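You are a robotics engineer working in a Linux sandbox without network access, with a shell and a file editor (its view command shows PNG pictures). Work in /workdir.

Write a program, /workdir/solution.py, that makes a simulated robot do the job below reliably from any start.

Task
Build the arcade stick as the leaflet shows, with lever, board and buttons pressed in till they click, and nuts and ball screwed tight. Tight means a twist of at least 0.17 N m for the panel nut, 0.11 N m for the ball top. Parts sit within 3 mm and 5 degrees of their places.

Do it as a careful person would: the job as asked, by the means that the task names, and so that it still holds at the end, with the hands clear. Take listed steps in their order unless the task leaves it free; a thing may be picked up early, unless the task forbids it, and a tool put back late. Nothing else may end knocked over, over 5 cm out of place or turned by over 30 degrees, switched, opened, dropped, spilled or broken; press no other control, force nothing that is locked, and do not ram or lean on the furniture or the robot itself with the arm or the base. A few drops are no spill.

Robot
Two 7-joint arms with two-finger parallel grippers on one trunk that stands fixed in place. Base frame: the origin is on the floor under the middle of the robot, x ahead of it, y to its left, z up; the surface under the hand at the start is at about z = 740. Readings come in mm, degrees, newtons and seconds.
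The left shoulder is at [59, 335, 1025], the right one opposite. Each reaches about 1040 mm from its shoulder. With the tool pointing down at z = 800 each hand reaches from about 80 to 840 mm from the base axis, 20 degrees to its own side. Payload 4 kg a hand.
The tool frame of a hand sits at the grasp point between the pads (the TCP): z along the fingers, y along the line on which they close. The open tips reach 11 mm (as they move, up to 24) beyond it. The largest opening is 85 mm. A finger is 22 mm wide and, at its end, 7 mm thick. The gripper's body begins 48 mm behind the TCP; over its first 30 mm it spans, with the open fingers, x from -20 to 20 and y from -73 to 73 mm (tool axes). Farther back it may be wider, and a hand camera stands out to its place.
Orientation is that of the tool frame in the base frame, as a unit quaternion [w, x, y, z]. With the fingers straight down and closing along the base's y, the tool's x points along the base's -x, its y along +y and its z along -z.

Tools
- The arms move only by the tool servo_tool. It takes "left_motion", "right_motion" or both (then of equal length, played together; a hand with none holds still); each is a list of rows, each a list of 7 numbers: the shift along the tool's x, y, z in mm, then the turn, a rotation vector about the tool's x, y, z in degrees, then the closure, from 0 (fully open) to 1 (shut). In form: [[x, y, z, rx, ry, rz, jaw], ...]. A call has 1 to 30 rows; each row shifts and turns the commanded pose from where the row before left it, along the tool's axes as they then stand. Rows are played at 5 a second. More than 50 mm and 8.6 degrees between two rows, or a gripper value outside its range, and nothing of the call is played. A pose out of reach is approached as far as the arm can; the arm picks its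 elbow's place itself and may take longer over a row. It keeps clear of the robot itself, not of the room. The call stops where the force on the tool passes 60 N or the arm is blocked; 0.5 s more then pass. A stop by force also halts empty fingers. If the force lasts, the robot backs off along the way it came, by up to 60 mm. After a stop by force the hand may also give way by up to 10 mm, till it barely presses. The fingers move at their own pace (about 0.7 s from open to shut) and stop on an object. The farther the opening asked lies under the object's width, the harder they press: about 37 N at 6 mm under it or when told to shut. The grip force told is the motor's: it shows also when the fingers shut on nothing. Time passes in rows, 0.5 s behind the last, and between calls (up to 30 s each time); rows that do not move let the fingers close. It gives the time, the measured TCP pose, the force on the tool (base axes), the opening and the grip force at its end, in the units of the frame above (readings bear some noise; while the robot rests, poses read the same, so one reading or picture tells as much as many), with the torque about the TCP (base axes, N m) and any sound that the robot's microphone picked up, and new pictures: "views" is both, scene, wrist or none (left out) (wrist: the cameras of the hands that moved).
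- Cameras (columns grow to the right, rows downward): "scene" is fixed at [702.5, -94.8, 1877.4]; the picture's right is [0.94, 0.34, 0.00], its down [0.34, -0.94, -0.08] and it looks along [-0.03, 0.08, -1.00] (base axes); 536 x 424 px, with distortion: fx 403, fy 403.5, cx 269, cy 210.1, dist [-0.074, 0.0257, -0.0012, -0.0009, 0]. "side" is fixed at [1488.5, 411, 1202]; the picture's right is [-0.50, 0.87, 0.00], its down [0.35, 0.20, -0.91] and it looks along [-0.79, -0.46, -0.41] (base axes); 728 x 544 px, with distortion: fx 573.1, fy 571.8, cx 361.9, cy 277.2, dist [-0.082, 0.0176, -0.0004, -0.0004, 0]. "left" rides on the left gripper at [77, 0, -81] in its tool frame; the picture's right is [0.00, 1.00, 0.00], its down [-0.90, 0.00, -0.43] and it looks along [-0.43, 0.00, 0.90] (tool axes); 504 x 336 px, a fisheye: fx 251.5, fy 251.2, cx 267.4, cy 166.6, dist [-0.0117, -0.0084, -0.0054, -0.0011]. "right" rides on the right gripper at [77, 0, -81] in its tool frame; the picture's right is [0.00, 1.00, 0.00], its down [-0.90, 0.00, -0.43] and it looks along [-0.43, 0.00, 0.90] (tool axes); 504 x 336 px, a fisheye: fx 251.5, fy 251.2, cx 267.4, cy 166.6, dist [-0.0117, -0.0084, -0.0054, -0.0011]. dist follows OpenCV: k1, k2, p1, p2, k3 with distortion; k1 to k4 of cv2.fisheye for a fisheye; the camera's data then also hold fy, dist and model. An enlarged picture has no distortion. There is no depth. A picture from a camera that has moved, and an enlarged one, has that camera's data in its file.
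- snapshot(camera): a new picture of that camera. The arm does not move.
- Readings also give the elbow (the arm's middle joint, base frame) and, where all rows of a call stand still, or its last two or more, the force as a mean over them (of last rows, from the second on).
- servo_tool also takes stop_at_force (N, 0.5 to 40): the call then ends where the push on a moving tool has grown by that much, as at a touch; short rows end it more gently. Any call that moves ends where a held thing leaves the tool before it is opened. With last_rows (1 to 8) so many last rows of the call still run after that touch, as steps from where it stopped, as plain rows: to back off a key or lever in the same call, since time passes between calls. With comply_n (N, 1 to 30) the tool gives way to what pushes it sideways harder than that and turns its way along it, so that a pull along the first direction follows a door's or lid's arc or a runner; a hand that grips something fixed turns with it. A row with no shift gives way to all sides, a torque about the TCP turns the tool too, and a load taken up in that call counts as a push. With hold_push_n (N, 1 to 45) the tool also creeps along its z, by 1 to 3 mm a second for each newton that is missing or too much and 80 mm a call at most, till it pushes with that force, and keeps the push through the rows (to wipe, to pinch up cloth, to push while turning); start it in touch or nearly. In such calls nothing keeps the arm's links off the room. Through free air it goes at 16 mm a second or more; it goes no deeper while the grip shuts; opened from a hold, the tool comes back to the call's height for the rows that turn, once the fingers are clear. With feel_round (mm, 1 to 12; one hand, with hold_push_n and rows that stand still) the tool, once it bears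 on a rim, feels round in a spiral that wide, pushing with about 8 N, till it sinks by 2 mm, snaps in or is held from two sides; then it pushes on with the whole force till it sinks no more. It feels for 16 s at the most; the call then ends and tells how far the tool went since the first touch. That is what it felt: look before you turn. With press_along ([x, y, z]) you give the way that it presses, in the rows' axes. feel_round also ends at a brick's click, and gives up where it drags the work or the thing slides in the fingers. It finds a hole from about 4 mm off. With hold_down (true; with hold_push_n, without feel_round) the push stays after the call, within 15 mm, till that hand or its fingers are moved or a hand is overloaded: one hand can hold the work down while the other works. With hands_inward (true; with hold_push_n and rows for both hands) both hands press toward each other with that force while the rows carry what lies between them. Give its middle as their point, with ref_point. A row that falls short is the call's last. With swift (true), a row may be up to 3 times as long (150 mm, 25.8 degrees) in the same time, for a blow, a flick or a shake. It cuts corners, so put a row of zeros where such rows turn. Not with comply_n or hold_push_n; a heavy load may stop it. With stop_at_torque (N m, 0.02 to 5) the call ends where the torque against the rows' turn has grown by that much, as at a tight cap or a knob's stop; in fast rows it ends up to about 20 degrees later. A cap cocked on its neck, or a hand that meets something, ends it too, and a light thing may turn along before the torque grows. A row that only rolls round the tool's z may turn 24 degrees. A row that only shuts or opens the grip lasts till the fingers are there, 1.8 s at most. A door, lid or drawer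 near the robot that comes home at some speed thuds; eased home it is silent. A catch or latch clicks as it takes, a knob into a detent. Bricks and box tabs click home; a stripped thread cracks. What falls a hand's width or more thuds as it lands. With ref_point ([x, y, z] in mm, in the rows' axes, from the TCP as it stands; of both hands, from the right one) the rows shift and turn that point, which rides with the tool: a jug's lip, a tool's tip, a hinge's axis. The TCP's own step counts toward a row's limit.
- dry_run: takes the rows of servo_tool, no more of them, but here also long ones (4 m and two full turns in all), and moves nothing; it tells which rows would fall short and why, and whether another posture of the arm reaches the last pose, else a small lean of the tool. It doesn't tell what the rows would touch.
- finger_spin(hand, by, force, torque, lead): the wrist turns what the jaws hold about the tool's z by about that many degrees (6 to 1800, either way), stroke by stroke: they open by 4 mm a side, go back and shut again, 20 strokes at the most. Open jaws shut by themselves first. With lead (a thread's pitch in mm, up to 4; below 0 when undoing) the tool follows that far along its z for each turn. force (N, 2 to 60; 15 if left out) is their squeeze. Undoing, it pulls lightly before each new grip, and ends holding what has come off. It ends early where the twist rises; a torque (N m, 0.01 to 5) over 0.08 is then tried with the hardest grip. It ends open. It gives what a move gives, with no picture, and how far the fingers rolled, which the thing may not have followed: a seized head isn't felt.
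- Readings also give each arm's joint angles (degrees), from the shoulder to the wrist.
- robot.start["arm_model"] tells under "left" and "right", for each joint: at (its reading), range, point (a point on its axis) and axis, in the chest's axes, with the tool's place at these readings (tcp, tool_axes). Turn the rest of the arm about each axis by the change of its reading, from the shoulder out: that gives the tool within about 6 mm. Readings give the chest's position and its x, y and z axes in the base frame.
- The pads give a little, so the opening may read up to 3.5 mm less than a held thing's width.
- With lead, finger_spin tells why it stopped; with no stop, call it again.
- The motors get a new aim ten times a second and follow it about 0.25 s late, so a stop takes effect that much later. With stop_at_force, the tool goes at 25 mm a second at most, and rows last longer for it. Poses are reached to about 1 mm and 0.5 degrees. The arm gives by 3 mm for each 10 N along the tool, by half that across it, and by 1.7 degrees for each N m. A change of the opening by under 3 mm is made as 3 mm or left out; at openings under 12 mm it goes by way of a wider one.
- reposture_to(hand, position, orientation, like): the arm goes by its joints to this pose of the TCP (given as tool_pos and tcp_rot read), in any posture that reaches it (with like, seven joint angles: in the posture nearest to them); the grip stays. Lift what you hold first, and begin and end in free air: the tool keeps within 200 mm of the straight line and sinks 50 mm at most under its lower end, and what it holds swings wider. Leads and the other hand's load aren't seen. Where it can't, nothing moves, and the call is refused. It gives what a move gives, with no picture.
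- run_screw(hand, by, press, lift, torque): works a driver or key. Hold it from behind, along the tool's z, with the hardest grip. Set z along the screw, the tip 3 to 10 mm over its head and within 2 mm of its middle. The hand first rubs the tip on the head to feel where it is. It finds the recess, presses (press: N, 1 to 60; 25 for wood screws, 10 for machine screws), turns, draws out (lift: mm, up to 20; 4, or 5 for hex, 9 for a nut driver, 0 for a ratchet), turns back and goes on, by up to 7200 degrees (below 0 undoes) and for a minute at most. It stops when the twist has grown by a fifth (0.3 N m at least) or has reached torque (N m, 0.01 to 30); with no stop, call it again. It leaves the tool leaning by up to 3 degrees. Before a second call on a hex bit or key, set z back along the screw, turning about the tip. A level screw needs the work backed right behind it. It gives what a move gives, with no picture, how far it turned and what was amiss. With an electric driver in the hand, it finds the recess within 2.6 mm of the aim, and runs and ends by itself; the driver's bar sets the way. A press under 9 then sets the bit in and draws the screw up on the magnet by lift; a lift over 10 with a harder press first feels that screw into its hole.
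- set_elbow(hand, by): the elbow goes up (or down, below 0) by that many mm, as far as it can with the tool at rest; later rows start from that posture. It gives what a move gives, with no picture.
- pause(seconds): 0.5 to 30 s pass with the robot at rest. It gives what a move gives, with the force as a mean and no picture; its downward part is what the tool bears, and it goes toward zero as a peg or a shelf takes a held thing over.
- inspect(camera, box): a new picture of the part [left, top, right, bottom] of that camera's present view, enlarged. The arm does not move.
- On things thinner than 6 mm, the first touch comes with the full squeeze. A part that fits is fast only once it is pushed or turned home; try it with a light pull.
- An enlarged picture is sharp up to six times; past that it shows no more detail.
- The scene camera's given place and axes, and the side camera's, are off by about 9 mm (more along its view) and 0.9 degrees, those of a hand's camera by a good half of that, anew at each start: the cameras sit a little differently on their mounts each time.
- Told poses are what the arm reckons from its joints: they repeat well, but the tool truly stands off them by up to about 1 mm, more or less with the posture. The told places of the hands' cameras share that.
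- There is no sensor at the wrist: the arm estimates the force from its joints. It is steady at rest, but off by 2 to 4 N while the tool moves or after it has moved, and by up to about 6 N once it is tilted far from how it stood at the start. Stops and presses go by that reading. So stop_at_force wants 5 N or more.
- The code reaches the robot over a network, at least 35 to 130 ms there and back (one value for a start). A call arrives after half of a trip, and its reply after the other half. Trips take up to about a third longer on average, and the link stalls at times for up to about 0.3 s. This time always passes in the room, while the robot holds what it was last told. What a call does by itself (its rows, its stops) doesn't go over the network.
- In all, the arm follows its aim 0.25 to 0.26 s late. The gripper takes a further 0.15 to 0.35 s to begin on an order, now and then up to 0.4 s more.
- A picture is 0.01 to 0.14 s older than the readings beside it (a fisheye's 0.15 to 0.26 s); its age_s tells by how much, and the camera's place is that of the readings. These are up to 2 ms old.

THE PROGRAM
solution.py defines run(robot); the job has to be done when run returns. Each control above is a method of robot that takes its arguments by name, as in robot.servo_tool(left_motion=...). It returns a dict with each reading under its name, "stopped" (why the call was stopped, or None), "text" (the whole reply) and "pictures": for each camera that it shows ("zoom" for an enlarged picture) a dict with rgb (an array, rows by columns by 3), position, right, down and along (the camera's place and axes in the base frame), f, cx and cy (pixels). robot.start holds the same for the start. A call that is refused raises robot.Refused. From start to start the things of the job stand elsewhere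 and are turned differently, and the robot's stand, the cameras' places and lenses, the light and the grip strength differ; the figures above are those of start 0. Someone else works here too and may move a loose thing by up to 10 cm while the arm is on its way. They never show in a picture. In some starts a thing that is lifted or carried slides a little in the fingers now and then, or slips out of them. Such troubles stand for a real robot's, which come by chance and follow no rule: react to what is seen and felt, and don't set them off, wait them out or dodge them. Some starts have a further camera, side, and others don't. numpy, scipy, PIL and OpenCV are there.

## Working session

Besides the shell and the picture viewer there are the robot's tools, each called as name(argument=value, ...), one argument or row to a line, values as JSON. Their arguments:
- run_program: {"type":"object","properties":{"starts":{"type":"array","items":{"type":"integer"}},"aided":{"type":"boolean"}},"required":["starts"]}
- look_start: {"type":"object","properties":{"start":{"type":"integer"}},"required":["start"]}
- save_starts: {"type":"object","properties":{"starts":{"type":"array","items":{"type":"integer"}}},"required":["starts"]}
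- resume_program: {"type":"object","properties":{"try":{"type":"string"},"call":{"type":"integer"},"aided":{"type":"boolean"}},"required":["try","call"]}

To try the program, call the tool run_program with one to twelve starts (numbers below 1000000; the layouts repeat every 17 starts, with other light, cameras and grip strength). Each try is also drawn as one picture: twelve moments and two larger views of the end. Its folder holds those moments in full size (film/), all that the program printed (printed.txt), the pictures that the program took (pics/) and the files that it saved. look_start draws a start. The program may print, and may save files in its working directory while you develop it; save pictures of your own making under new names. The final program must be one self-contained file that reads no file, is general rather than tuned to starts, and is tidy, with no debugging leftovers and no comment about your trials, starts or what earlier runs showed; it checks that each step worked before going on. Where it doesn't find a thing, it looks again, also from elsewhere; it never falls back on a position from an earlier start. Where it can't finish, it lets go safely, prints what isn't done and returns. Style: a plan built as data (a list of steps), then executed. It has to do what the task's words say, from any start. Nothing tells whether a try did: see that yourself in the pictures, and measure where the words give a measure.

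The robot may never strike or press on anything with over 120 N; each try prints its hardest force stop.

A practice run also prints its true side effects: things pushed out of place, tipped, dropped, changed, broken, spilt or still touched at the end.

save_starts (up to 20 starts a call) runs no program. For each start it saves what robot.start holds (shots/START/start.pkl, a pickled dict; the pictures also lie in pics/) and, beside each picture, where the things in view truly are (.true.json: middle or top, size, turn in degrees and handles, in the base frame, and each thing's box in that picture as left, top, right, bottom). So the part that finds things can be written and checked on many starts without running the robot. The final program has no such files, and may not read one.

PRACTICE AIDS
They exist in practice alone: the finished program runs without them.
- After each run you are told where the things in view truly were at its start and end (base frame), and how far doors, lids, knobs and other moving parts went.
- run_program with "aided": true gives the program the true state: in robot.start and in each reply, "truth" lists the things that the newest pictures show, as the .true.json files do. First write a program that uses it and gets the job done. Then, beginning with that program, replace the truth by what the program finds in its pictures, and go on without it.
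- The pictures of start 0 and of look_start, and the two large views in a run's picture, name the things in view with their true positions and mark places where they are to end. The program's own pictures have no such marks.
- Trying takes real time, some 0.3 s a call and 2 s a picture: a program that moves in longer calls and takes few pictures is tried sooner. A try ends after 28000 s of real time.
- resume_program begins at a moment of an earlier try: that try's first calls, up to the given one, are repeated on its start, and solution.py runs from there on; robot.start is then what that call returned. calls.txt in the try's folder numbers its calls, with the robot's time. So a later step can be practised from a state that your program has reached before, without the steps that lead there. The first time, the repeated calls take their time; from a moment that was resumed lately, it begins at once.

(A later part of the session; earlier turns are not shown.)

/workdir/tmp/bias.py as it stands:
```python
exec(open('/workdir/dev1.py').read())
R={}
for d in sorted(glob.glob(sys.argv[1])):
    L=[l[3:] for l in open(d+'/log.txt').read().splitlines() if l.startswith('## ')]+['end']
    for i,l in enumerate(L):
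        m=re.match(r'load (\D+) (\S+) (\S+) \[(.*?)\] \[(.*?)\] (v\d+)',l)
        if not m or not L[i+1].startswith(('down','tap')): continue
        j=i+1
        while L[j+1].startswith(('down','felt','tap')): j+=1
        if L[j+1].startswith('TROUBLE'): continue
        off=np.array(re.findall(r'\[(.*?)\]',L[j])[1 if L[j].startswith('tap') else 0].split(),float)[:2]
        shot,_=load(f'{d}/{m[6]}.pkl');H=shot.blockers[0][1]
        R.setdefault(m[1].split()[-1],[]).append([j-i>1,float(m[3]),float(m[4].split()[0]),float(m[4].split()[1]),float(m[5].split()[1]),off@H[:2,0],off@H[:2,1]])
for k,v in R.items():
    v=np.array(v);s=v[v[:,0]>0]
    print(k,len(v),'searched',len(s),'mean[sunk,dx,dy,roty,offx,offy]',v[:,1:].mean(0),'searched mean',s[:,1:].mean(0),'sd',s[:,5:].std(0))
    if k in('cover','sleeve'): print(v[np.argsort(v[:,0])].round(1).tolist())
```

```bash
cd /workdir && python3 audit.py 061; python3 tmp/bias.py 'runs/061*'; sed -n 915,965p runs/061_start118/log.txt | cut -c1-220
```

```text
== 061_start117 snaps 12 pops 0 other 
   TROUBLE fit the red button the red button is not where it was 
   felt nut6.1 sleev38.4
   low; lost:red 0.21 v039
   nut 910,900,360T,880,720,592T taps .,. ball 8,8,8,0T
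== 061_start118 snaps 13 pops 1 other 
   felt board1.2 nut5.8 sleev39.4 dust28.6 dust14.3
   low; seat:0.48 0.48 v028
   nut 880,900,412T,890,900,373T taps .,.,.,.,.,.,.,.,.,.,.,.,.,.,.,.,.,.,.,.,.,.,.,.,. ball 8,8,8,0T
== 061_start119 snaps 12 pops 0 other 
   felt dust27.6
   low
   nut 880,900,373T,940,720,490T taps .,.,.,.,.,.,.,.,.,.,.,.,.,.,.,.,. ball 8,8,8,8,1T
lever 3 searched 0 mean[sunk,dx,dy,roty,offx,offy] [ 0.4  -0.1  -0.38 -0.37 -0.04  0.08] searched mean [nan nan nan nan nan nan] sd [nan nan]
board 3 searched 1 mean[sunk,dx,dy,roty,offx,offy] [-0.68 -0.05 -0.19 -0.49 -0.65  0.47] searched mean [-0.92 -0.11 -0.14 -0.23 -1.79  1.47] sd [0. 0.]
panel 3 searched 0 mean[sunk,dx,dy,roty,offx,offy] [-1.19  0.98 -0.71 -0.49 -0.2  -0.44] searched mean [nan nan nan nan nan nan] sd [nan nan]
nut 6 searched 2 mean[sunk,dx,dy,roty,offx,offy] [-0.83 -0.52 -0.02  0.67 -1.42  0.18] searched mean [-0.85 -0.54  0.03  0.73 -2.99  0.59] sd [0.44 0.43]
button 30 searched 0 mean[sunk,dx,dy,roty,offx,offy] [ 0.33 -0.01 -0.05  0.15 -0.05 -0.03] searched mean [nan nan nan nan nan nan] sd [nan nan]
sleeve 3 searched 2 mean[sunk,dx,dy,roty,offx,offy] [ 0.35  0.24 -0.12  0.17 -0.38  0.14] searched mean [ 0.36  0.27 -0.17  0.12 -0.5   0.2 ] sd [0.18 0.09]
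[[0.0, 0.3, 0.2, -0.0, 0.3, -0.2, 0.0], [1.0, 0.3, 0.3, -0.1, 0.4, -0.7, 0.1], [1.0, 0.4, 0.2, -0.3, -0.2, -0.3, 0.3]]
cover 3 searched 2 mean[sunk,dx,dy,roty,offx,offy] [ 0.72  0.05 -0.2  -0.73  0.84 -0.26] searched mean [ 0.78 -0.09 -0.19 -0.64  0.88 -0.33] sd [0.23 0.01]
[[0.0, 0.6, 0.3, -0.2, -0.9, 0.8, -0.1], [1.0, 0.9, -0.3, -0.1, -0.7, 1.1, -0.3], [1.0, 0.6, 0.1, -0.2, -0.6, 0.6, -0.3]]
ball 3 searched 1 mean[sunk,dx,dy,roty,offx,offy] [ 0.15 -0.5  -0.15  0.   -0.28  0.24] searched mean [-0.01 -0.96 -0.32  0.   -1.23  0.57] sd [0. 0.]
732 t1627.0 servo_tool right=1r[0.0,0.0,-6.0,0.0,0.0,0.0]j1.00 -> r [616.9,-17.3,876.5] F[-0.3,-1.4,-0.8] M[0.05,0.11,0.39] w12.9 g42.9  
733 t1629.0 servo_tool right=7r[0.3,0.1,6.0,0.0,0.0,0.0]j1.00 -> r [617.1,-17.1,873.4] F[-3.1,-3.3,5.0] M[-0.09,0.09,0.14] w12.9 g43.0  
## tap [0.38 0.65 0. ] [0.2 0.3 2.7] [-3.1 -3.3 5. ]
734 t1629.8 servo_tool right=1r[0.0,0.0,-6.0,0.0,0.0,0.0]j1.00 -> r [617.2,-17.2,876.5] F[-2.4,-2.3,-1.2] M[0.12,0.15,0.11] w12.9 g42.6  
735 t1631.8 servo_tool right=7r[0.2,-0.6,6.0,0.0,0.0,0.0]j1.00 -> r [616.8,-17.1,873.4] F[-1.4,-3.9,2.1] M[-0.13,0.01,0.29] w12.9 g43.8  
## tap [-0.26 0.7  0. ] [-0.1 0.3 2.7] [-1.4 -3.9 2.1]
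736 t1632.6 servo_tool right=1r[0.0,0.0,-6.0,0.0,0.0,0.0]j1.00 -> r [616.0,-17.0,876.3] F[-0.9,-2.8,-3.5] M[-0.02,0.06,0.12] w12.9 g42.9  
737 t1634.6 servo_tool right=7r[-1.0,-0.4,6.0,0.0,0.0,0.0]j1.00 -> r [616.4,-17.4,873.4] F[-1.9,-2.7,3.5] M[0.07,-0.01,0.21] w12.9 g43.6  
## tap [-0.57 -0.48 0. ] [-0.5 0.  2.7] [-1.9 -2.7 3.5]
738 t1635.4 servo_tool right=1r[0.0,0.0,-6.0,0.0,0.0,0.0]j1.00 -> r [616.1,-17.1,876.6] F[0.0,-0.1,-1.4] M[-0.12,0.05,0.33] w12.9 g42.7  
739 t1637.4 servo_tool right=7r[-0.4,0.1,6.0,0.0,0.0,0.0]j1.00 -> r [616.3,-17.1,873.4] F[-0.8,-1.2,4.5] M[-0.15,0.35,0.44] w12.9 g43.1  
## tap [-0.48 -0.57 0. ] [-0.6 0.3 2.7] [-0.8 -1.2 4.5]
740 t1638.2 servo_tool right=1r[0.0,0.0,-6.0,0.0,0.0,0.0]j1.00 -> r [616.3,-17.2,876.5] F[0.9,0.6,-1.2] M[-0.25,0.12,0.26] w12.9 g42.6  
741 t1640.4 servo_tool right=7r[-0.5,0.1,6.0,0.0,0.0,0.0]j1.00 -> r [616.3,-18.0,872.5] F[-2.1,-0.5,2.4] M[-0.16,-0.04,0.2] w12.9 g42.6  
## tap [-0.48 -0.57 0. ] [-0.6 -0.6 1.8] [-2.1 -0.5 2.4]
742 t1641.2 servo_tool right=1r[0.0,0.0,-6.0,0.0,0.0,0.0]j1.00 -> r [616.2,-18.2,876.8] F[-0.9,0.9,-2.2] M[-0.13,0.02,0.31] w12.9 g42.6  
743 t1643.2 servo_tool right=7r[0.6,1.5,6.0,0.0,0.0,0.0]j1.00 -> r [617.9,-18.0,873.4] F[-1.3,-2.0,4.0] M[0.11,0.29,0.21] w12.9 g43.2  
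## tap [1. 0. 0.] [ 1. -0.6 2.7] [-1.3 -2.  4. ]
744 t1644.0 servo_tool right=1r[0.0,0.0,-6.0,0.0,0.0,0.0]j1.00 -> r [617.9,-17.8,876.8] F[-0.3,-1.1,-1.7] M[0.08,0.05,0.21] w12.9 g43.1  
745 t1646.0 servo_tool right=7r[0.3,-0.0,6.0,0.0,0.0,0.0]j1.00 -> r [617.6,-17.8,873.4] F[-2.5,-3.3,4.3] M[-0.1,0.11,0.31] w12.9 g43.0  
## tap [1. 0. 0.] [ 0.7 -0.4 2.7] [-2.5 -3.3 4.3]
746 t1646.8 servo_tool right=1r[0.0,0.0,-6.0,0.0,0.0,0.0]j1.00 -> r [617.8,-17.6,876.6] F[-0.7,-1.0,-2.7] M[-0.02,0.24,0.08] w12.9 g42.9  
747 t1648.8 servo_tool right=7r[0.3,0.1,6.0,0.0,0.0,0.0]j1.00 -> r [617.8,-17.6,873.5] F[-3.4,-3.3,3.6] M[-0.13,0.21,0.3] w12.9 g42.8  
## tap [0.98 0.17 0. ] [ 0.9 -0.2 2.8] [-3.4 -3.3 3.6]
748 t1649.7 servo_tool right=1r[0.0,0.0,-6.0,0.0,0.0,0.0]j1.00 -> r [617.5,-17.4,875.7] F[-2.3,-1.6,-2.0] M[-0.38,0.11,0.33] w12.9 g43.3  
749 t1651.7 servo_tool right=7r[0.5,-0.1,6.0,0.0,0.0,0.0]j1.00 -> r [617.6,-17.1,873.5] F[-3.3,-2.4,3.3] M[-0.26,0.3,0.06] w12.9 g42.7  
## tap [0.87 0.5 0. ] [0.7 0.3 2.8] [-3.3 -2.4 3.3]
750 t1652.5 servo_tool right=1r[0.0,0.0,-6.0,0.0,0.0,0.0]j1.00 -> r [617.4,-17.0,875.6] F[-2.2,-1.5,-3.0] M[-0.15,0.15,0.04] w12.9 g42.4  
751 t1654.5 servo_tool right=7r[0.4,-0.3,6.0,0.0,0.0,0.0]j1.00 -> r [617.9,-15.9,873.4] F[-1.4,-1.9,1.7] M[-0.06,0.23,0.03] w12.9 g43.0  ['heard: pop'] keys{'heard': 'pop'}
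## tap [0.5 0.87 0. ] [1. 1.5 2.7] [-1.4 -1.9 1.7]
752 t1655.3 servo_tool right=1r[0.0,0.0,-6.0,0.0,0.0,0.0]j1.00 -> r [617.4,-16.0,877.2] F[-1.2,-4.3,-2.1] M[0.04,0.13,0.22] w12.9 g42.4  ['heard: snap'] keys{'heard': 'snap'}
753 t1657.5 servo_tool right=7r[-0.4,-0.3,6.0,0.0,0.0,0.0]j1.00 -> r [617.4,-16.4,873.7] F[-1.4,-3.0,4.2] M[-0.05,-0.11,0.27] w12.9 g42.6  
## tap [0.5 0.87 0. ] [0.5 1. 3. ] [-1.4 -3.  4.2]
754 t1658.3 servo_tool right=1r[0.0,0.0,-6.0,0.0,0.0,0.0]j1.00 -> r [617.4,-16.0,876.8] F[-0.2,-1.5,-1.4] M[0.18,-0.09,0.17] w12.9 g42.6  
755 t1660.3 servo_tool right=7r[-0.0,-0.7,6.0,0.0,0.0,0.0]j1.00 -> r [616.9,-16.4,873.3] F[-0.6,-1.4,3.8] M[-0.06,0.27,0.28] w12.9 g42.8  
## tap [-0.17 0.98 0. ] [0. 1. 2.6] [-0.6 -1.4 3.8]
756 t1661.1 servo_tool right=1r[0.0,0.0,-6.0,0.0,0.0,0.0]j1.00 -> r [615.9,-16.3,876.5] F[0.5,-0.8,-1.6] M[-0.16,0.24,0.1] w12.9 g42.9  
757 t1663.1 servo_tool right=7r[-2.0,-0.0,6.0,0.0,0.0,0.0]j1.00 -> r [616.5,-17.7,870.6] F[0.7,0.8,-1.3] M[0.01,0.08,0.22] w12.9 g42.7  
## tap [-0.17 -0.98 0. ] [-0.4 -0.3 -0.1] [ 0.7 0.8 -1.3]
## felt 39.40 [-0.02 0.07]
758 t1666.7 servo_tool right=15r[-0.2,-0.1,40.4,0.0,0.0,0.0]j1.00 stop_at_force=7 -> r [616.8,-18.1,831.7] F[-1.3,-1.7,4.7] M[0.13,0.08,0.21] w12.9 g43.2  
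## down 0.50 [ 0.28 -0.33]
759 t1668.3 servo_tool right=1r[0.0,0.0,0.0,0.0,0.0,0.0]j0.67 -> r [616.8,-18.2,831.6] F[-0.5,-1.0,0.9] M[0.12,0.05,0.21] w27.7 g0.1  
760 t1670.1 servo_tool right=6r[0.4,0.2,-70.0,0.0,0.0,0.0]j0.67 -> r [616.4,-17.6,900.8] F[-0.4,0.1,-2.3] M[-0.12,0.12,0.06] w27.7 g0.1  
761 t1672.1 servo_tool right=1r[0.0,0.0,0.0,0.0,0.0,0.0]j0.00 -> r [616.5,-17.6,900.4] F[-0.6,0.0,-2.2] M[-0.11,0.11,0.15] w85.1 g0.1  
762 t1672.9 servo_tool right=1r[0.0,0.0,0.0,0.0,0.0,0.0]j0.00 -> r [616.5,-17.6,900.4] F[-0.6,0.0,-2.3] M[-0.1,0.1,0.15] w85.1 g0.0  
763 tNone inspect camera=right box=[216, 106, 321, 211] pic108
## built sleeve 0.93 [ 0.2 -0.7 -0.69] ['pop', 'snap'] v080
## checkpoint s18 763
764 t1676.5 reposture_to position=[311.3, 35.8, 837.6] -> r [310.7,35.7,837.8] F[-1.0,0.5,-0.6] M[-0.26,0.09,0.28] w85.1 g0.0 q[54,33,-3,104,2,43,93] dq2.1  
765 t1677.3 servo_tool right=1r[0.0,0.0,0.0,0.0,0.0,0.0]j0.00 -> r [311.0,35.7,837.4] F[-1.0,0.5,-0.7] M[-0.28,0.0,0.29] w85.1 g0.0  /workdir/tmp/bias.py:16: RuntimeWarning: Mean of empty slice.
  print(k,len(v),'searched',len(s),'mean[sunk,dx,dy,roty,offx,offy]',v[:,1:].mean(0),'searched mean',s[:,1:].mean(0),'sd',s[:,5:].std(0))
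numpy/_core/_methods.py:136: RuntimeWarning: invalid value encountered in divide
  ret = um.true_divide(
numpy/_core/_methods.py:222: RuntimeWarning: Degrees of freedom <= 0 for slice
  ret = _var(a, axis=axis, dtype=dtype, out=out, ddof=ddof,
numpy/_core/_methods.py:180: RuntimeWarning: invalid value encountered in divide
  arrmean = um.true_divide(arrmean, div, out=arrmean,
numpy/_core/_methods.py:211: RuntimeWarning: invalid value encountered in divide
  ret = um.true_divide(
```

View /workdir/runs/061_start118/film.png

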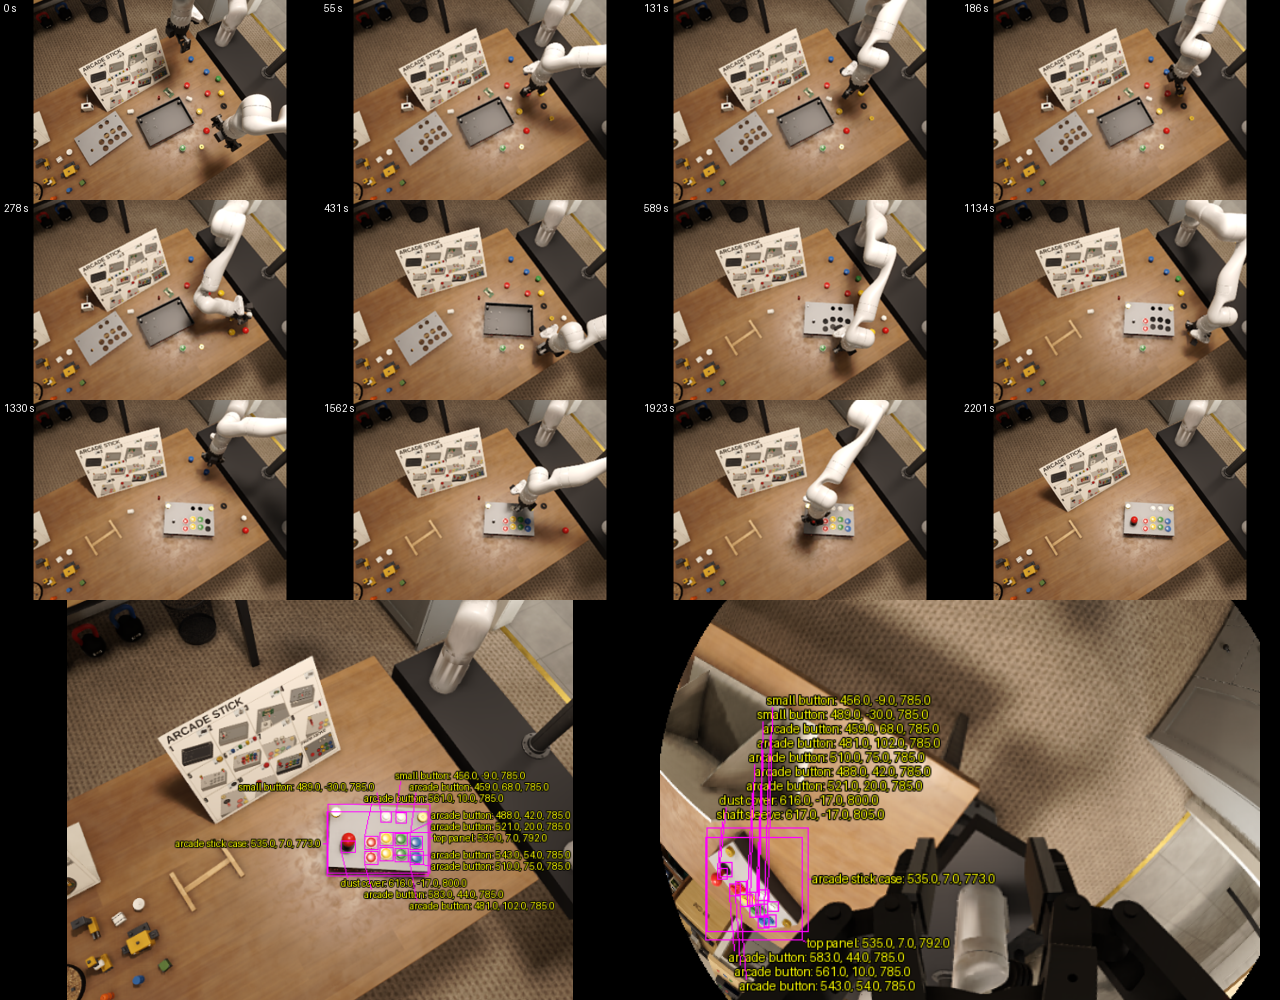

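```bash
cd /workdir && cat src/h_bench.py
```

```text
# ---------------------------------------------------------------- what lies where

HOVER = 70.0
WRIST_SPREAD, SCENE_SPREAD = np.array([3, 3, 5, 0.4, 0.4, 0.4]), np.array([6, 6, 10, 0.7, 0.7, 0.7])
UNSEEN = [(Solid(boxes=[((250, -650, TABLE), (1200, 300, 1010))]), np.eye(4))]


class Bench:
    """The two hands, the things on the table, and the cameras that tell where these are."""

    def __init__(self, robot):
        self.robot, readings = robot, dict(robot.start)
        self.hands = [Hand(robot, name, readings) for name in ("left", "right")]
        self.things = kit()
        self.leaflet, self.case, self.panel = self.things[:3]
        self.scene_fix, self.overview, self.table = np.eye(4), None, None
        self.leaflet_home = self.panel_taken = self.last_seat = None

    def bodies(self, *but):
        """What stands in the way."""
        if self.leaflet.pose is None:
            return UNSEEN
        but += tuple(hand.load for hand in self.hands)
        return [body for thing in self.things if thing.pose is not None and thing not in but for body in thing.bodies()]

    # getting about

    def best_way(self, hands, ways, opening, but=(), roll=0):
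        return cheapest(next(hand.feasible(ways, self.bodies(*but), opening, roll), None) for hand in hands)

    def park(self, hand):
        """Puts a hand aside, out of the other's way and of the scene camera's sight."""
        if not hand.parked:
            side = 1 if hand.name == "left" else -1
            way = next(hand.feasible([Way([tool_pose((270, side * 630, 1110), side * 55)])], [], 85))
            hand.travel(way.posture, way.poses[0], self.bodies())
            hand.parked = True

    def go(self, way):
        """Takes a way's hand to where the way begins."""
        for other in self.hands:
            if other is not way.hand:
                self.park(other)
        way.hand.travel(way.posture, way.poses[0], self.bodies())

    # the scene camera

    def photograph(self):
        for hand in self.hands:
            self.park(hand)
        whole = self.robot.snapshot(camera="scene")["pictures"]["scene"]
        size = np.array(whole["rgb"].shape[1::-1])
        tile = size // 3 + 6
        corners = [(size - tile) * ij // 2 for ij in np.ndindex(3, 3)]
        self.overview = [whole] + [self.robot.inspect(camera="scene", box=np.r_[c, c + tile].tolist())["pictures"]["zoom"]
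                                   for c in corners]

    def table_view(self, floor=TABLE):
        """The last overview as seen straight down, with what is out of the arms' reach hidden."""
        whole, *tiles = [Shot(picture, self.scene_fix) for picture in self.overview]
        view = top_view(whole, tiles, (170, -700), (1250, 620), floor)
        P = view.on_plane(np.dstack(np.meshgrid(*map(np.arange, view.size))), floor)
        reach = np.min([np.hypot(*(P - hand.arm.shoulder)[..., :2].T).T for hand in self.hands], 0)
        view.hide(((reach > 1120) | (P[..., 0] < 190)).astype(np.uint8))
        return view

    def loose(self):
        return [thing for thing in self.things if thing.seat is None and thing not in [hand.load for hand in self.hands]]

    def missing(self):
        return [thing for thing in self.loose() if thing.pose is None]

    def survey(self):
        """Finds the loose things in the last overview: on the table, or else in or on the case.

        A pose that a hand's camera has measured is kept for as long as the overview bears it out.
        """
        for thing in self.loose():
            thing.last = thing.last if thing.pose is None else thing.middle
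        handled = [(t.name, t.pose) for t in self.loose() if t.pose is not None and t.pose is t.measured]
        found = identify(self.table_view(), self.loose(), self.on_table)
        for thing in self.loose():
            T = found.get(thing, thing.pose if thing in (self.leaflet, self.case) else None)
            thing.pose = next((P for name, P in handled if name == thing.name and T is not None and thing.same_spot(P, T)), T)
            thing.measured = None if thing.pose is T else thing.pose
        small = [thing for thing in self.missing() if thing.kind is not PANEL]
        if small and self.case.pose is not None:
            floor = TABLE + (FLOOR if self.panel.seat is None else DECK)
            view = self.table_view(floor)
            view.hide(1 - silhouette(view, CASE.solid, self.case.pose))
            for thing in self.things:
                if thing.seat is not None and thing.name in [t.name for t in small]:
                    view.hide(silhouette(view, thing.solid, self.case.pose @ thing.seat))
            for thing, T in identify(view, small, self.on_table, floor).items():
                thing.pose = T
        trace("survey", [t.name for t in self.missing()], report_moves(self))

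    def look_round(self):
        """Looks for missing things with the hands' cameras, from one place after another."""
        for x, y in itertools.product((320, 560, 800), (-330, 0, 330)):
            ways = [Way([tool_pose((x, y, TABLE + height), yaw, lean)], height / 20 + lean / 12)
                    for height in (200, 340) for yaw in range(0, 360, 45) for lean in (0, 25)]
            way = self.missing() and self.best_way(self.hands, ways, 85)
            if way:
                self.go(way)
                way.hand.open_to(85)
                shot = way.hand.look()
                shot.hide(silhouette(shot, gripper(85), way.hand.pose))
                view = top_view(shot, [], (x - 300, y - 300), (x + 300, y + 300), TABLE)
                for thing in self.loose():
                    if thing.pose is not None and thing is not self.leaflet:
                        view.hide(silhouette(view, thing.solid, thing.pose, 3.0))
                for thing, T in identify(view, self.missing(), self.on_table).items():
                    thing.pose = T
                trace("look round", x, y, [t.name for t in self.missing()], shot=view, items=[(t.solid, t.pose) for t in self.loose() if t.pose is not None])

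    def take_stock(self):
        """Finds all loose things afresh; looks again, and from elsewhere, for those that don't show."""
        for _ in range(2):
            self.photograph()
            self.survey()
            if not self.missing():
                return
        self.look_round()
        for thing in self.missing():
            if thing.solid.radius > 70:
                raise Trouble(f"the {thing.name} is nowhere to be seen")

    def measure_table(self, shot):
        """Finds the stretch of table to work on: what the parts span, and on to its near and left edges where they show."""
        feet = np.vstack([apply(T, solid.cloud) for solid, T in self.bodies(self.leaflet)])[:, :2]
        span = np.array([feet.min(0), feet.max(0)])
        self.table = span.copy()
        for axis, end, out in ((0, 0, -1), (1, 1, 1)):
            P = np.full((110, 100, 3), TABLE)
            P[..., axis] = span[end, axis] + out * np.arange(-6, 324, 3)[:, None]
            P[..., 1 - axis] = np.linspace(*span[:, 1 - axis], 100)
            tone = shot.colours(shot.project(P), shot.tone)
            step = np.linalg.norm(np.median(tone[4:] - tone[:-4], axis=1), axis=1)
            if step.max() > 4:
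                self.table[end, axis] = P[max(2, np.argmax(step > 4)), 0, axis]

    def inset(self, P):
        """How far points lie within that stretch."""
        return np.minimum(P[..., :2] - self.table[0], self.table[1] - P[..., :2]).min(-1)

    def on_table(self, P):
        """Whether a part of this kit could lie there."""
        near = min(np.linalg.norm((P - hand.arm.shoulder)[:2]) for hand in self.hands) < 1050
        return near and (self.table is None or P[0] > self.table[0, 0] - 15 and self.inset(P) > -120)

    # the cameras' true places

    def calibrate(self, hand):
        """Finds how the hand's camera sits, by looking at standing buttons from all round. Gives where these are."""
        marks = [t for t in self.things if t.kind is BUTTON and t.pose is not None and t.rest == "upright"]
        if len(marks) < 3:
            raise Trouble("too few buttons show")
        P = np.array([apply(t.pose, CAP) for t in marks])
        crowd = np.exp(-(np.linalg.norm(P[:, None] - P, axis=2) / 150) ** 2).sum(1)
        ways = [Way([tool_pose(p + Z * height, yaw) for height in (125, 34)], 6 * (t.colour == "yellow") - 2 * crowd[i], i)
                for i, (t, p) in enumerate(zip(marks, P)) for yaw in range(0, 360, 45)]
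        way = self.best_way([hand], ways, 85, roll=125)
        if not way:
            raise Trouble(f"the {hand.name} camera gets no view of the buttons")
        self.go(way)
        hand.open_to(85)
        shots = []
        for by in (-120, 120, 120):
            hand.roll(by, self.bodies())
            shots.append(hand.look())
        hand.fix, P, _ = adjust_camera(mark_sightings(shots, marks, P, 50), P, 25.0, WRIST_SPREAD)
        for height, rolls in ((125, (0, -120, -120)), (34, (0, 120, 120))):
            hand.move(frame(hand.aim[:3, :3], P[way.note] + Z * height))
            for by in rolls:
                if by:
                    hand.roll(by, self.bodies())
                shots.append(hand.look(P[way.note], 35))
        hand.move(backed(hand.aim, 90))
        for reach in (12, 4, 3):
            seen = mark_sightings(shots, marks, P, reach)
            hand.fix, P, misses = adjust_camera(seen, P, 25.0, WRIST_SPREAD)
        count = np.bincount([i for (_, i, *_), miss in zip(seen, misses) if miss < 4], minlength=len(marks))
        trace("calibrated", hand.name, count, way.note, np.median(misses), hand.fix[:3, 3], rotvec(hand.fix))
        if count[way.note] < 5:
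            raise Trouble(f"the {hand.name} camera's views of a button don't agree")
        return [(thing, p) for thing, p, n in zip(marks, P, count) if n > 1]

    def get_bearings(self):
        """Finds all things and how the three cameras sit."""
        for hand in self.hands:
            hand.move(shifted(hand.aim, Z * max(0, 1070 - hand.pose[2, 3])), 30)
        self.photograph()
        self.survey()
        marks = [mark for hand in self.hands for mark in self.calibrate(hand)]
        scene = Shot(self.overview[0])
        seen = [(scene, i, scene.project(apply(thing.pose, CAP)), None) for i, (thing, _) in enumerate(marks)]
        self.scene_fix = adjust_camera(seen, np.array([p for _, p in marks]), 0.1, SCENE_SPREAD)[0]
        self.survey()
        if self.missing():
            self.take_stock()
        self.measure_table(Shot(self.overview[0], self.scene_fix))

    # the hands' cameras

    def locate(self, hand, thing, reach=25.0, pivot=None):
        """Measures a thing on the table from where the hand stands; it may have swung far round a pivot.

        Gives how well it showed, and its pose as seen.
        """
        solid = thing.solid
        large = solid.radius > 70
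        shot = hand.look() if large else hand.look(thing.middle, solid.radius + reach + 8)
        if large:
            turns, pivot = (range(-4, 5, 2), thing.middle) if pivot is None else (range(-30, 31, 2), pivot)
            starts = [fit_resting(shot, solid, [shifted(turned(thing.pose, Z * a, pivot), Z * up) for a in turns], reach, True, 4)[1]
                      for up in (0, -4, 4)]
            score, T = best_fit(shot, solid, starts, [3, 3, 3, 0, 0, 1])
        else:
            spot = thing.middle - Z * apply(thing.kind.rests[thing.rest], solid.middle)[2]
            fits = {rest: fit_resting(shot, solid, poses, reach, len(poses) > 1, 5)
                    for rest in thing.kind.rests for poses in [resting(thing.kind, rest, spot, 7.5)]}
            score, T = fits[max(fits, key=lambda rest: fits[rest][0] + 0.1 * (rest == thing.rest))]
            if abs(T[2, 2]) > 0.7:
                T = thing.nearest_twin(T)
            elif thing.kind is LEVER:
                end_for_end = fit_resting(shot, solid, [turned(T, Z * 180, apply(T, Z * 16))], 8)
                score, T = max((score, T), end_for_end, key=lambda fit: fit[0])
        if score < CLEAR or mistaken(shot, thing, score, T):
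            trace("lost", thing.name, score, shot=shot, items=[(solid, T)])
            thing.doubt()
            raise Trouble(f"the {thing.name} is not where it was")
        trace("locate", thing.name, score, T[:3, 3] - thing.pose[:3, 3], gap(T, thing.pose)[1], shot=shot, items=[(solid, T)])
        thing.pose = thing.measured = shifted(T, Z * large * (thing.pose[2, 3] - T[2, 3]))
        return score, T

    def locate_seat(self, hand, point):
        """Measures the case, most exactly round this point of it."""
        case = self.case
        for step in (0, 25, 25):
            hand.move(backed(hand.aim, step) @ frame(p=-0.4 * step * X))
            T = self.locate(hand, case, 12)[1]
            P = apply(T, point)
            shot = hand.look(P, 50)
            T = shifted(T, (P - shot.eye) * (TABLE - T[2, 3]) / (P - shot.eye)[2])
            starts = [T] + [T for _, T in search(shot, case.solid, [T], 6)]
            score, T = best_fit(shot, case.solid, starts, [1, 1, 0, 0, 0, 0.05], pivot=P)
            trace("seat", score, apply(T, point) - P, T[:2, 3], bearing(T[:3, 0]), shot=shot, items=[(case.solid, T)])
            if score > CLEAR:
                case.pose = T
                return
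        raise Trouble("the case does not show clearly")

    def check_load(self, hand):
        """Measures how the held thing sits between the fingers. Tells whether it was seen well."""
        solid, T = hand.load.solid, hand.pose @ hand.hold
        large = solid.radius > 70
        shot = hand.look() if large else hand.look(apply(T, solid.middle), solid.radius + 14)
        shot.blockers = shot.blockers[:1]
        axes, grip = hand.pose[:3, :3], apply(T, hand.grip.point)
        poses = [turned(T, axes[:, 1] * a, grip) for a in ([0] if solid.sphere else np.array([0, -1, 1, -2, 2]) * (3 if large else 8))]
        found = search(shot, solid, poses, 8, (X, Y) if large else (axes[:, 1], axes[:, 2]))
        freedom = [3, 2, 3, 3, 4, 3] if large else [1, 0.5, 4, 0, 0, 0] if solid.sphere else [1, 0.5, 4, 1, 5, 1]
        score, seen = best_fit(shot, solid, [T] + [T for _, T in found[:2]], freedom, axes=axes, pivot=grip)
        ray = grip - shot.eye
        sunk = (apply(seen, hand.grip.point) - grip) @ axes[:, 2]
        if abs(sunk) < 2.5:
            seen = shifted(seen, -sunk * (axes[:, 2] if large else ray / (ray @ axes[:, 2])))
        hold = inverse(hand.pose) @ seen
        trace("load", hand.load.name, score, sunk, apply(hold, hand.grip.point) - apply(hand.hold, hand.grip.point), rotvec(hold @ inverse(hand.hold)), shot=shot, items=[(solid, seen)])
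        if score > CLEAR:
            hand.hold = hold
        return score > CLEAR
```

```bash
cd /workdir && cat src/i_carry.py
```

```text
# ---------------------------------------------------------------- taking things and putting them down

RETREAT = 35.0
LEANS = (0, 12, 24, 33, 42, 50, 57, 63, 68, -15, -28)


def hole_holds(panel, grip):
    """Ways to dip a corner of each fingertip into two holes of the panel and pinch the web between them."""
    ways, depth = [], grip.bite
    for yaw, lean in itertools.product((180, 0), (32, 37, 42, 47, 52)):
        slope = math.tan(math.radians(lean))
        ahead = min(depth / slope, 22 * math.hypot(1, slope) - depth * slope)
        corner = grip.point - heading(yaw) * (ahead - depth * slope) / 2 - depth * Z
        T = panel.pose @ tool_pose(corner, yaw, lean) @ frame(p=(11, 0, -tip(26)))
        ways.append(Way([shifted(T, Z * up) for up in (100, 25, 0)], abs(grip.point[0]) / 12 + max(0, lean - 42), grip))
    return ways


def holds(thing, grip, leans):
    """Ways to take hold of a thing, as it lies, with a grip; that is their note."""
    if thing.kind is PANEL:
        return hole_holds(thing, grip)
    if grip.closing is not None:
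        across = thing.pose[:3, :3] @ grip.closing
        step = 90 if thing.kind.period == 90 and thing.rest == "upright" else 180
        yaws = bearing(across) + 90 + np.arange(0, 360, step) if abs(across[2]) < 0.2 else []
    else:
        yaws = bearing(thing.pose[:3, 2]) + np.array([0, 180]) if thing.rest == "lying" else range(0, 360, 15)
    ways, spheres = [], hand_spheres(grip.opening)
    for yaw, lean in itertools.product(yaws, leans):
        T = backed(tool_pose(apply(thing.pose, grip.point), yaw, lean), tip(grip.width) - grip.bite)
        short = max(0, TABLE + 3.4 - apply(T, [(x, 0, tip(grip.width)) for x in (-11, 11)])[:, 2].min())
        T = shifted(T, short * (Z + 0.7 * T[:3, 2] * (1, 1, 0)))
        cost = abs(lean) / 12 + 4 * sum(max(gap(T, failed)) < 20 for failed in thing.fumbled)
        ways.append(Way([shifted(backed(T, HOVER - 20), Z * 20), backed(T, 30), T], cost, grip))
    if not ways:
        return ways
    room = clearance(thing.bodies(), placed(np.array([way.poses for way in ways]), spheres), spheres[:, 3]).min(1)
    return [way for way, free in zip(ways, room > 1) if free]


def turnovers(thing, grip, rest):
    """Ways to take the thing with a grip so that it can be set down resting so."""
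    ways = []
    for way in holds(thing, grip, LEANS):
        after = thing.kind.rests[rest] @ inverse(thing.pose) @ way.poses[-1]
        lean = math.degrees(math.atan2(after[2, 0], -after[2, 2]))
        if abs(after[2, 1]) < 0.2 and -36 < lean < 70:
            ways.append(Way(way.poses, way.cost + abs(lean) / 12 + 4 * (grip.point not in [g.point for g in thing.kind.grips]), grip))
    return ways


def landings(hold, targets, rise=HOVER, retreat=RETREAT):
    """Ways to bring a thing that is held so down onto each (pose, cost); each note is that pose."""
    back = inverse(hold)
    return [Way([shifted(T @ back, Z * rise), backed(T @ back, retreat), shifted(T @ back, Z * rise / 3), T @ back], cost, T)
            for T, cost in targets]


class Carrier(Bench):
    """Takes things, and moves them to where they can be taken better."""

    def take(self, way, thing):
        """Looks at the thing, takes it the given way and lifts it. Doesn't where it lies other than was planned."""
        hand, grip, planned = way.hand, way.note, thing.pose
        self.go(way)
        hand.open_to(85)
        self.locate(hand, thing)
        change = thing.pose @ inverse(planned)
        hover, near, goal = [change @ T for T in way.poses]
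        if gap(goal, way.poses[-1])[0] > 10 or gap(thing.pose, planned)[1] > 10:
            return False
        hand.open_to(grip.opening)
        hand.move(near)
        thing.fumbled.append(goal)
        if hand.move(goal, 5, 1, stop_at_force=12)["stopped"]:
            hand.move(hover)
            raise Trouble(f"the fingers met something at the {thing.name}")
        hand.open_to(0)
        trace("took", thing.name, hand.width, grip.width)
        if not 0.45 * grip.width < hand.width < grip.width + 3:
            hand.open_to(grip.opening)
            hand.move(hover)
            raise Trouble(f"the fingers missed the {thing.name}")
        hold = inverse(hand.pose) @ thing.pose
        hand.source = way.posture
        hand.load, hand.grip, hand.hold = thing, grip, shifted(hold, -Y * apply(hold, grip.point)[1])
        hand.move(shifted(hand.aim, Z * max(HOVER, hover[2, 3] - goal[2, 3])), 12)
        thing.fumbled.pop()
        return True

    def put(self, way):
        """Sets the load down the given way and leaves it."""
        hand, thing = way.hand, way.hand.load
        self.go(way)
        self.check_load(hand)
        goal = way.note @ inverse(hand.hold)
        hand.move(shifted(goal, Z * 15))
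        hand.move(shifted(goal, -Z * 8), 3, 1, stop_at_force=7)
        hand.release(hand.grip.opening)
        thing.pose = thing.measured = way.note
        thing.visited.append(thing.middle)
        hand.move(backed(hand.aim, RETREAT), 10)
        hand.move(shifted(hand.aim, Z * 45))

    def put_back(self, hand):
        """Sets the load down where it was taken from, or else anywhere on the table."""
        thing = hand.load
        self.check_load(hand)
        places = [(thing.pose, 0)]
        if thing.kind is not PANEL:
            places += [(T, cost + 20) for T, cost in self.targets(thing, thing.rest, [hand], ())]
        way = self.best_way([hand], landings(hand.hold, places), hand.grip.opening)
        self.put(way or Way(landings(hand.hold, places)[0].poses, 0, thing.pose, hand, hand.source))

    def clear_hands(self):
        """Lifts the hands off whatever they were at, and empties them."""
        for hand in self.hands:
            if not hand.parked:
                hand.opening = hand.opening if hand.load else max(hand.opening, hand.width)
                hand.move(shifted(hand.aim, Z * np.clip(TABLE + 190 - hand.pose[2, 3], 0, HOVER)), 10)
                if hand.load:
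                    self.put_back(hand)

    def free_places(self, thing, model, hands, reserved, count=18):
        """Places with room for the thing, lying as its model does, handy for these hands: (shift and turn, cost) pairs."""
        home = [] if self.leaflet_home is None else self.leaflet.bodies(self.leaflet_home)
        bodies = [*self.bodies(thing), *home, *reserved]

        def room(P):
            return np.minimum(clearance(bodies, (P + Z * 10)[..., None, :], 45.0) + 45, self.inset(P) + 10)

        foot = cv2.convexHull(np.float32(apply(model.pose, model.solid.cloud)[:, :2]))[:, 0]
        foot = np.c_[foot, np.zeros(len(foot))]
        grid = np.array([(x, y, TABLE) for x in range(250, 800, 15) for y in range(-450, 520, 15)], float)
        spare = room(grid) - np.ptp(foot, axis=0)[:2].min() / 2
        far = {hand: np.linalg.norm((grid - hand.arm.shoulder)[:, :2], axis=1) for hand in self.hands}
        handy = np.min([np.where((300 < far[hand]) & (far[hand] < 700), np.abs(far[hand] - 520) / 80, np.inf) for hand in hands], 0)
        awkward = handy + np.maximum(np.maximum(*far.values()) - 650, 0) / 60
        for spot in thing.visited:
            awkward += 6 * (np.linalg.norm((grid - spot)[:, :2], axis=1) < 50)
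        cost, places = np.where(spare > 10, awkward + 120 / np.maximum(spare, 1), np.inf), []
        for _ in range(count):
            i = cost.argmin()
            if np.isfinite(cost[i]):
                turns = np.array([flat(*grid[i], yaw) for yaw in range(0, 360, 30)])
                places += [(shifted(P, -Z * TABLE), awkward[i] + 120 / free)
                           for P, free in zip(turns, room(placed(turns, foot)).min(1)) if free > 10]
                cost[np.linalg.norm(grid - grid[i], axis=1) < 50] = np.inf
        return places

    def targets(self, thing, rest, hands, reserved):
        """Where to set the thing down resting so, as (pose, cost) pairs; lying, only where it can be stood up next."""
        model = Thing(thing.name, thing.kind, pose=resting(thing.kind, rest, (0, 0, TABLE), 360)[0])
        places = self.free_places(thing, model, hands, reserved)
        if rest == "upright":
            return [(P @ model.pose, cost) for P, cost in places]
        grip, costs = thing.kind.grips[0], {}
        onward = turnovers(model, grip, "upright")
        ways = [Way([P @ T for T in way.poses], cost + way.cost, i) for i, (P, cost) in enumerate(places) for way in onward]
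        for hand in self.hands:
            for way in itertools.islice(hand.feasible(ways, self.bodies(thing), grip.opening), 150):
                costs[way.note] = min(costs.get(way.note, np.inf), way.cost + 2 * (hand not in hands))
        return [(places[i][0] @ model.pose, cost) for i, cost in costs.items()]

    def plan_move(self, thing, rest, hands, reserved, but):
        """The best pair of ways to take the thing and set it down resting so, or None."""
        pairs, targets = [], None
        for grip in thing.kind.grips + (thing.kind.pinches if rest == thing.rest else []):
            ways = turnovers(thing, grip, rest)
            for hand in self.hands:
                for way in itertools.islice(hand.feasible(ways, self.bodies(thing, *but), grip.opening), 3):
                    targets = self.targets(thing, rest, hands, reserved) if targets is None else targets
                    hold = inverse(way.poses[-1]) @ thing.pose
                    down = self.best_way([hand], landings(hold, targets), grip.opening, [thing])
                    if down:
                        pairs.append((way.cost + down.cost, way, down))
                        break
        return min(pairs, key=lambda pair: pair[0])[1:] if pairs else None

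    def plan_stage(self, thing, hands, reserved=(), but=()):
        """Ways to move the thing a step towards standing upright within easy reach of one of these hands, or None."""
        rests = ["lying"] if thing.rest == "inverted" else dict.fromkeys(["upright", thing.rest])
        return next(filter(None, (self.plan_move(thing, rest, hands, reserved, but) for rest in rests)), None)

    def stage(self, thing, hands, reserved=()):
        """Moves the thing so; where no arm gets at it, moves something out of the way instead."""
        near = [other for other in self.loose() if other is not thing and other.pose is not None
                and other.solid.radius < 70 and np.linalg.norm(other.middle - thing.middle) < 170]
        near.sort(key=lambda other: np.linalg.norm(other.middle - thing.middle))
        plan = self.plan_stage(thing, hands, reserved)
        if plan:
            return self.shift(thing, *plan)
        if self.plan_stage(thing, hands, reserved, near):
            needed = list(near)
            for other in reversed(near):
                if self.plan_stage(thing, hands, reserved, [t for t in needed if t is not other]):
                    needed.remove(other)
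            for other in needed:
                plan = self.plan_stage(other, self.hands, [*reserved, (Solid(sphere=150), frame(p=thing.middle))])
                if plan:
                    return self.shift(other, *plan)
        self.shift_easel(thing, lambda: self.plan_stage(thing, hands, reserved, near))

    def shift(self, thing, way, down):
        trace("stage", thing.name, way.hand.name, way.note[2], way.poses[-1][:3, 2], down.poses[-1][:3, 2], down.note[:3, 3])
        if self.take(way, thing):
            self.put(self.best_way([way.hand], landings(way.hand.hold, [(down.note, 0)]), way.note.opening) or down)

    # things that are slid, not lifted

    def plan_slide(self, thing, goal, pinches, but=()):
        """The best way to pinch a thing at one of these tool poses in its own frame and slide it to the goal."""
        path = [between(thing.pose, goal, s) for s in np.linspace(0, 1, 5)]
        ways = []
        for P, cost in pinches:
            held = [T @ P for T in path]
            ways.append(Way([backed(held[0], HOVER), *held, backed(held[-1], HOVER)], cost, goal))
        return self.best_way(self.hands, ways, 40, [thing, *but])

    def slide(self, way, thing):
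        hand, pinch = way.hand, inverse(thing.pose) @ way.poses[1]
        self.go(way)
        if thing is self.case:
            hand.open_to(85)
            self.locate(hand, thing)
        hand.open_to(40)
        hand.move(backed(thing.pose @ pinch, 45))
        if hand.move(thing.pose @ pinch, 5, 1, stop_at_force=10)["stopped"]:
            hand.move(backed(hand.aim, HOVER))
            raise Trouble(f"the fingers met something at the {thing.name}")
        hand.open_to(0)
        trace("pinched", thing.name, hand.width, hand.force)
        if 1 < hand.width < 7:
            shift, turn = gap(thing.pose, way.note)
            path = [between(thing.pose, way.note, s) for s in np.linspace(0, 1, 2 + int(shift / 5 + turn / 2))]
            hand.play([shifted(T @ pinch, Z) for T in path], 1, stop_at_force=30)
            T = hand.pose @ inverse(pinch)
            thing.pose = flat(*T[:2, 3], TABLE, bearing(T[:3, 0])) @ thing.kind.rests["upright"]
        hand.open_to(40)
        hand.move(backed(hand.aim, HOVER), 10)
        if gap(thing.pose, way.note)[0] > 22:
            raise Trouble(f"the {thing.name} did not slide")
        if thing is self.case:
            hand.open_to(85)
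            self.locate(hand, thing, 20, (thing.pose @ pinch)[:3, 3])

    def shift_easel(self, thing, helps):
        """Slides the leaflet's easel a little away, by as much as helps to get at the thing."""
        now = self.leaflet.pose
        home = now if self.leaflet_home is None else self.leaflet_home
        for turn in (0, -15):
            self.leaflet.pose = goal = turned(shifted(home, -Y * 50), Z * turn, home[:3, 3] - Y * 130)
            worth = (gap(goal, now)[0] > 12 or gap(goal, now)[1] > 5) and helps()
            self.leaflet.pose = now
            way = worth and self.plan_slide(self.leaflet, goal, EASEL_PINCHES)
            if way:
                self.leaflet_home = home
                return self.slide(way, self.leaflet)
        thing.doubt()
        raise Trouble(f"no arm can get at the {thing.name}")

    def restore_easel(self):
        if self.leaflet_home is not None:
            way = self.plan_slide(self.leaflet, self.leaflet_home, EASEL_PINCHES)
            if not way:
                raise Trouble("no arm gets at the leaflet")
            self.slide(way, self.leaflet)


def edge_pinch(point, across, down, lean, depth):
    """The tool pose that pinches an edge at a point, the tips depth past it, leaning in the wall's plane."""
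    R = np.column_stack([np.cross(across, down), across, down]) @ rot(Y * lean)
    return backed(frame(R, point), tip(4) - depth)


EASEL_PINCHES = [(edge_pinch((x, -1.5, 305), side * Y, -Z, lean, 24), abs(x) / 12 + abs(lean) / 20)
                 for x in (-70, -40, -10) for side in (1, -1) for lean in (-35, -18, 0, 18, 35)]
CASE_PINCHES = [(edge_pinch((x, y, RIM), side * across, -Z, lean, 21), math.hypot(x, y) / 30 + abs(lean) / 10)
                for x, y, across in [(x, y, Y) for x in (-50, 0, 50) for y in (-83.5, 83.5)] + [(-128.5, 0, X), (128.5, 0, X)]
                for side in (1, -1) for lean in (-20, 0, 20)]
```

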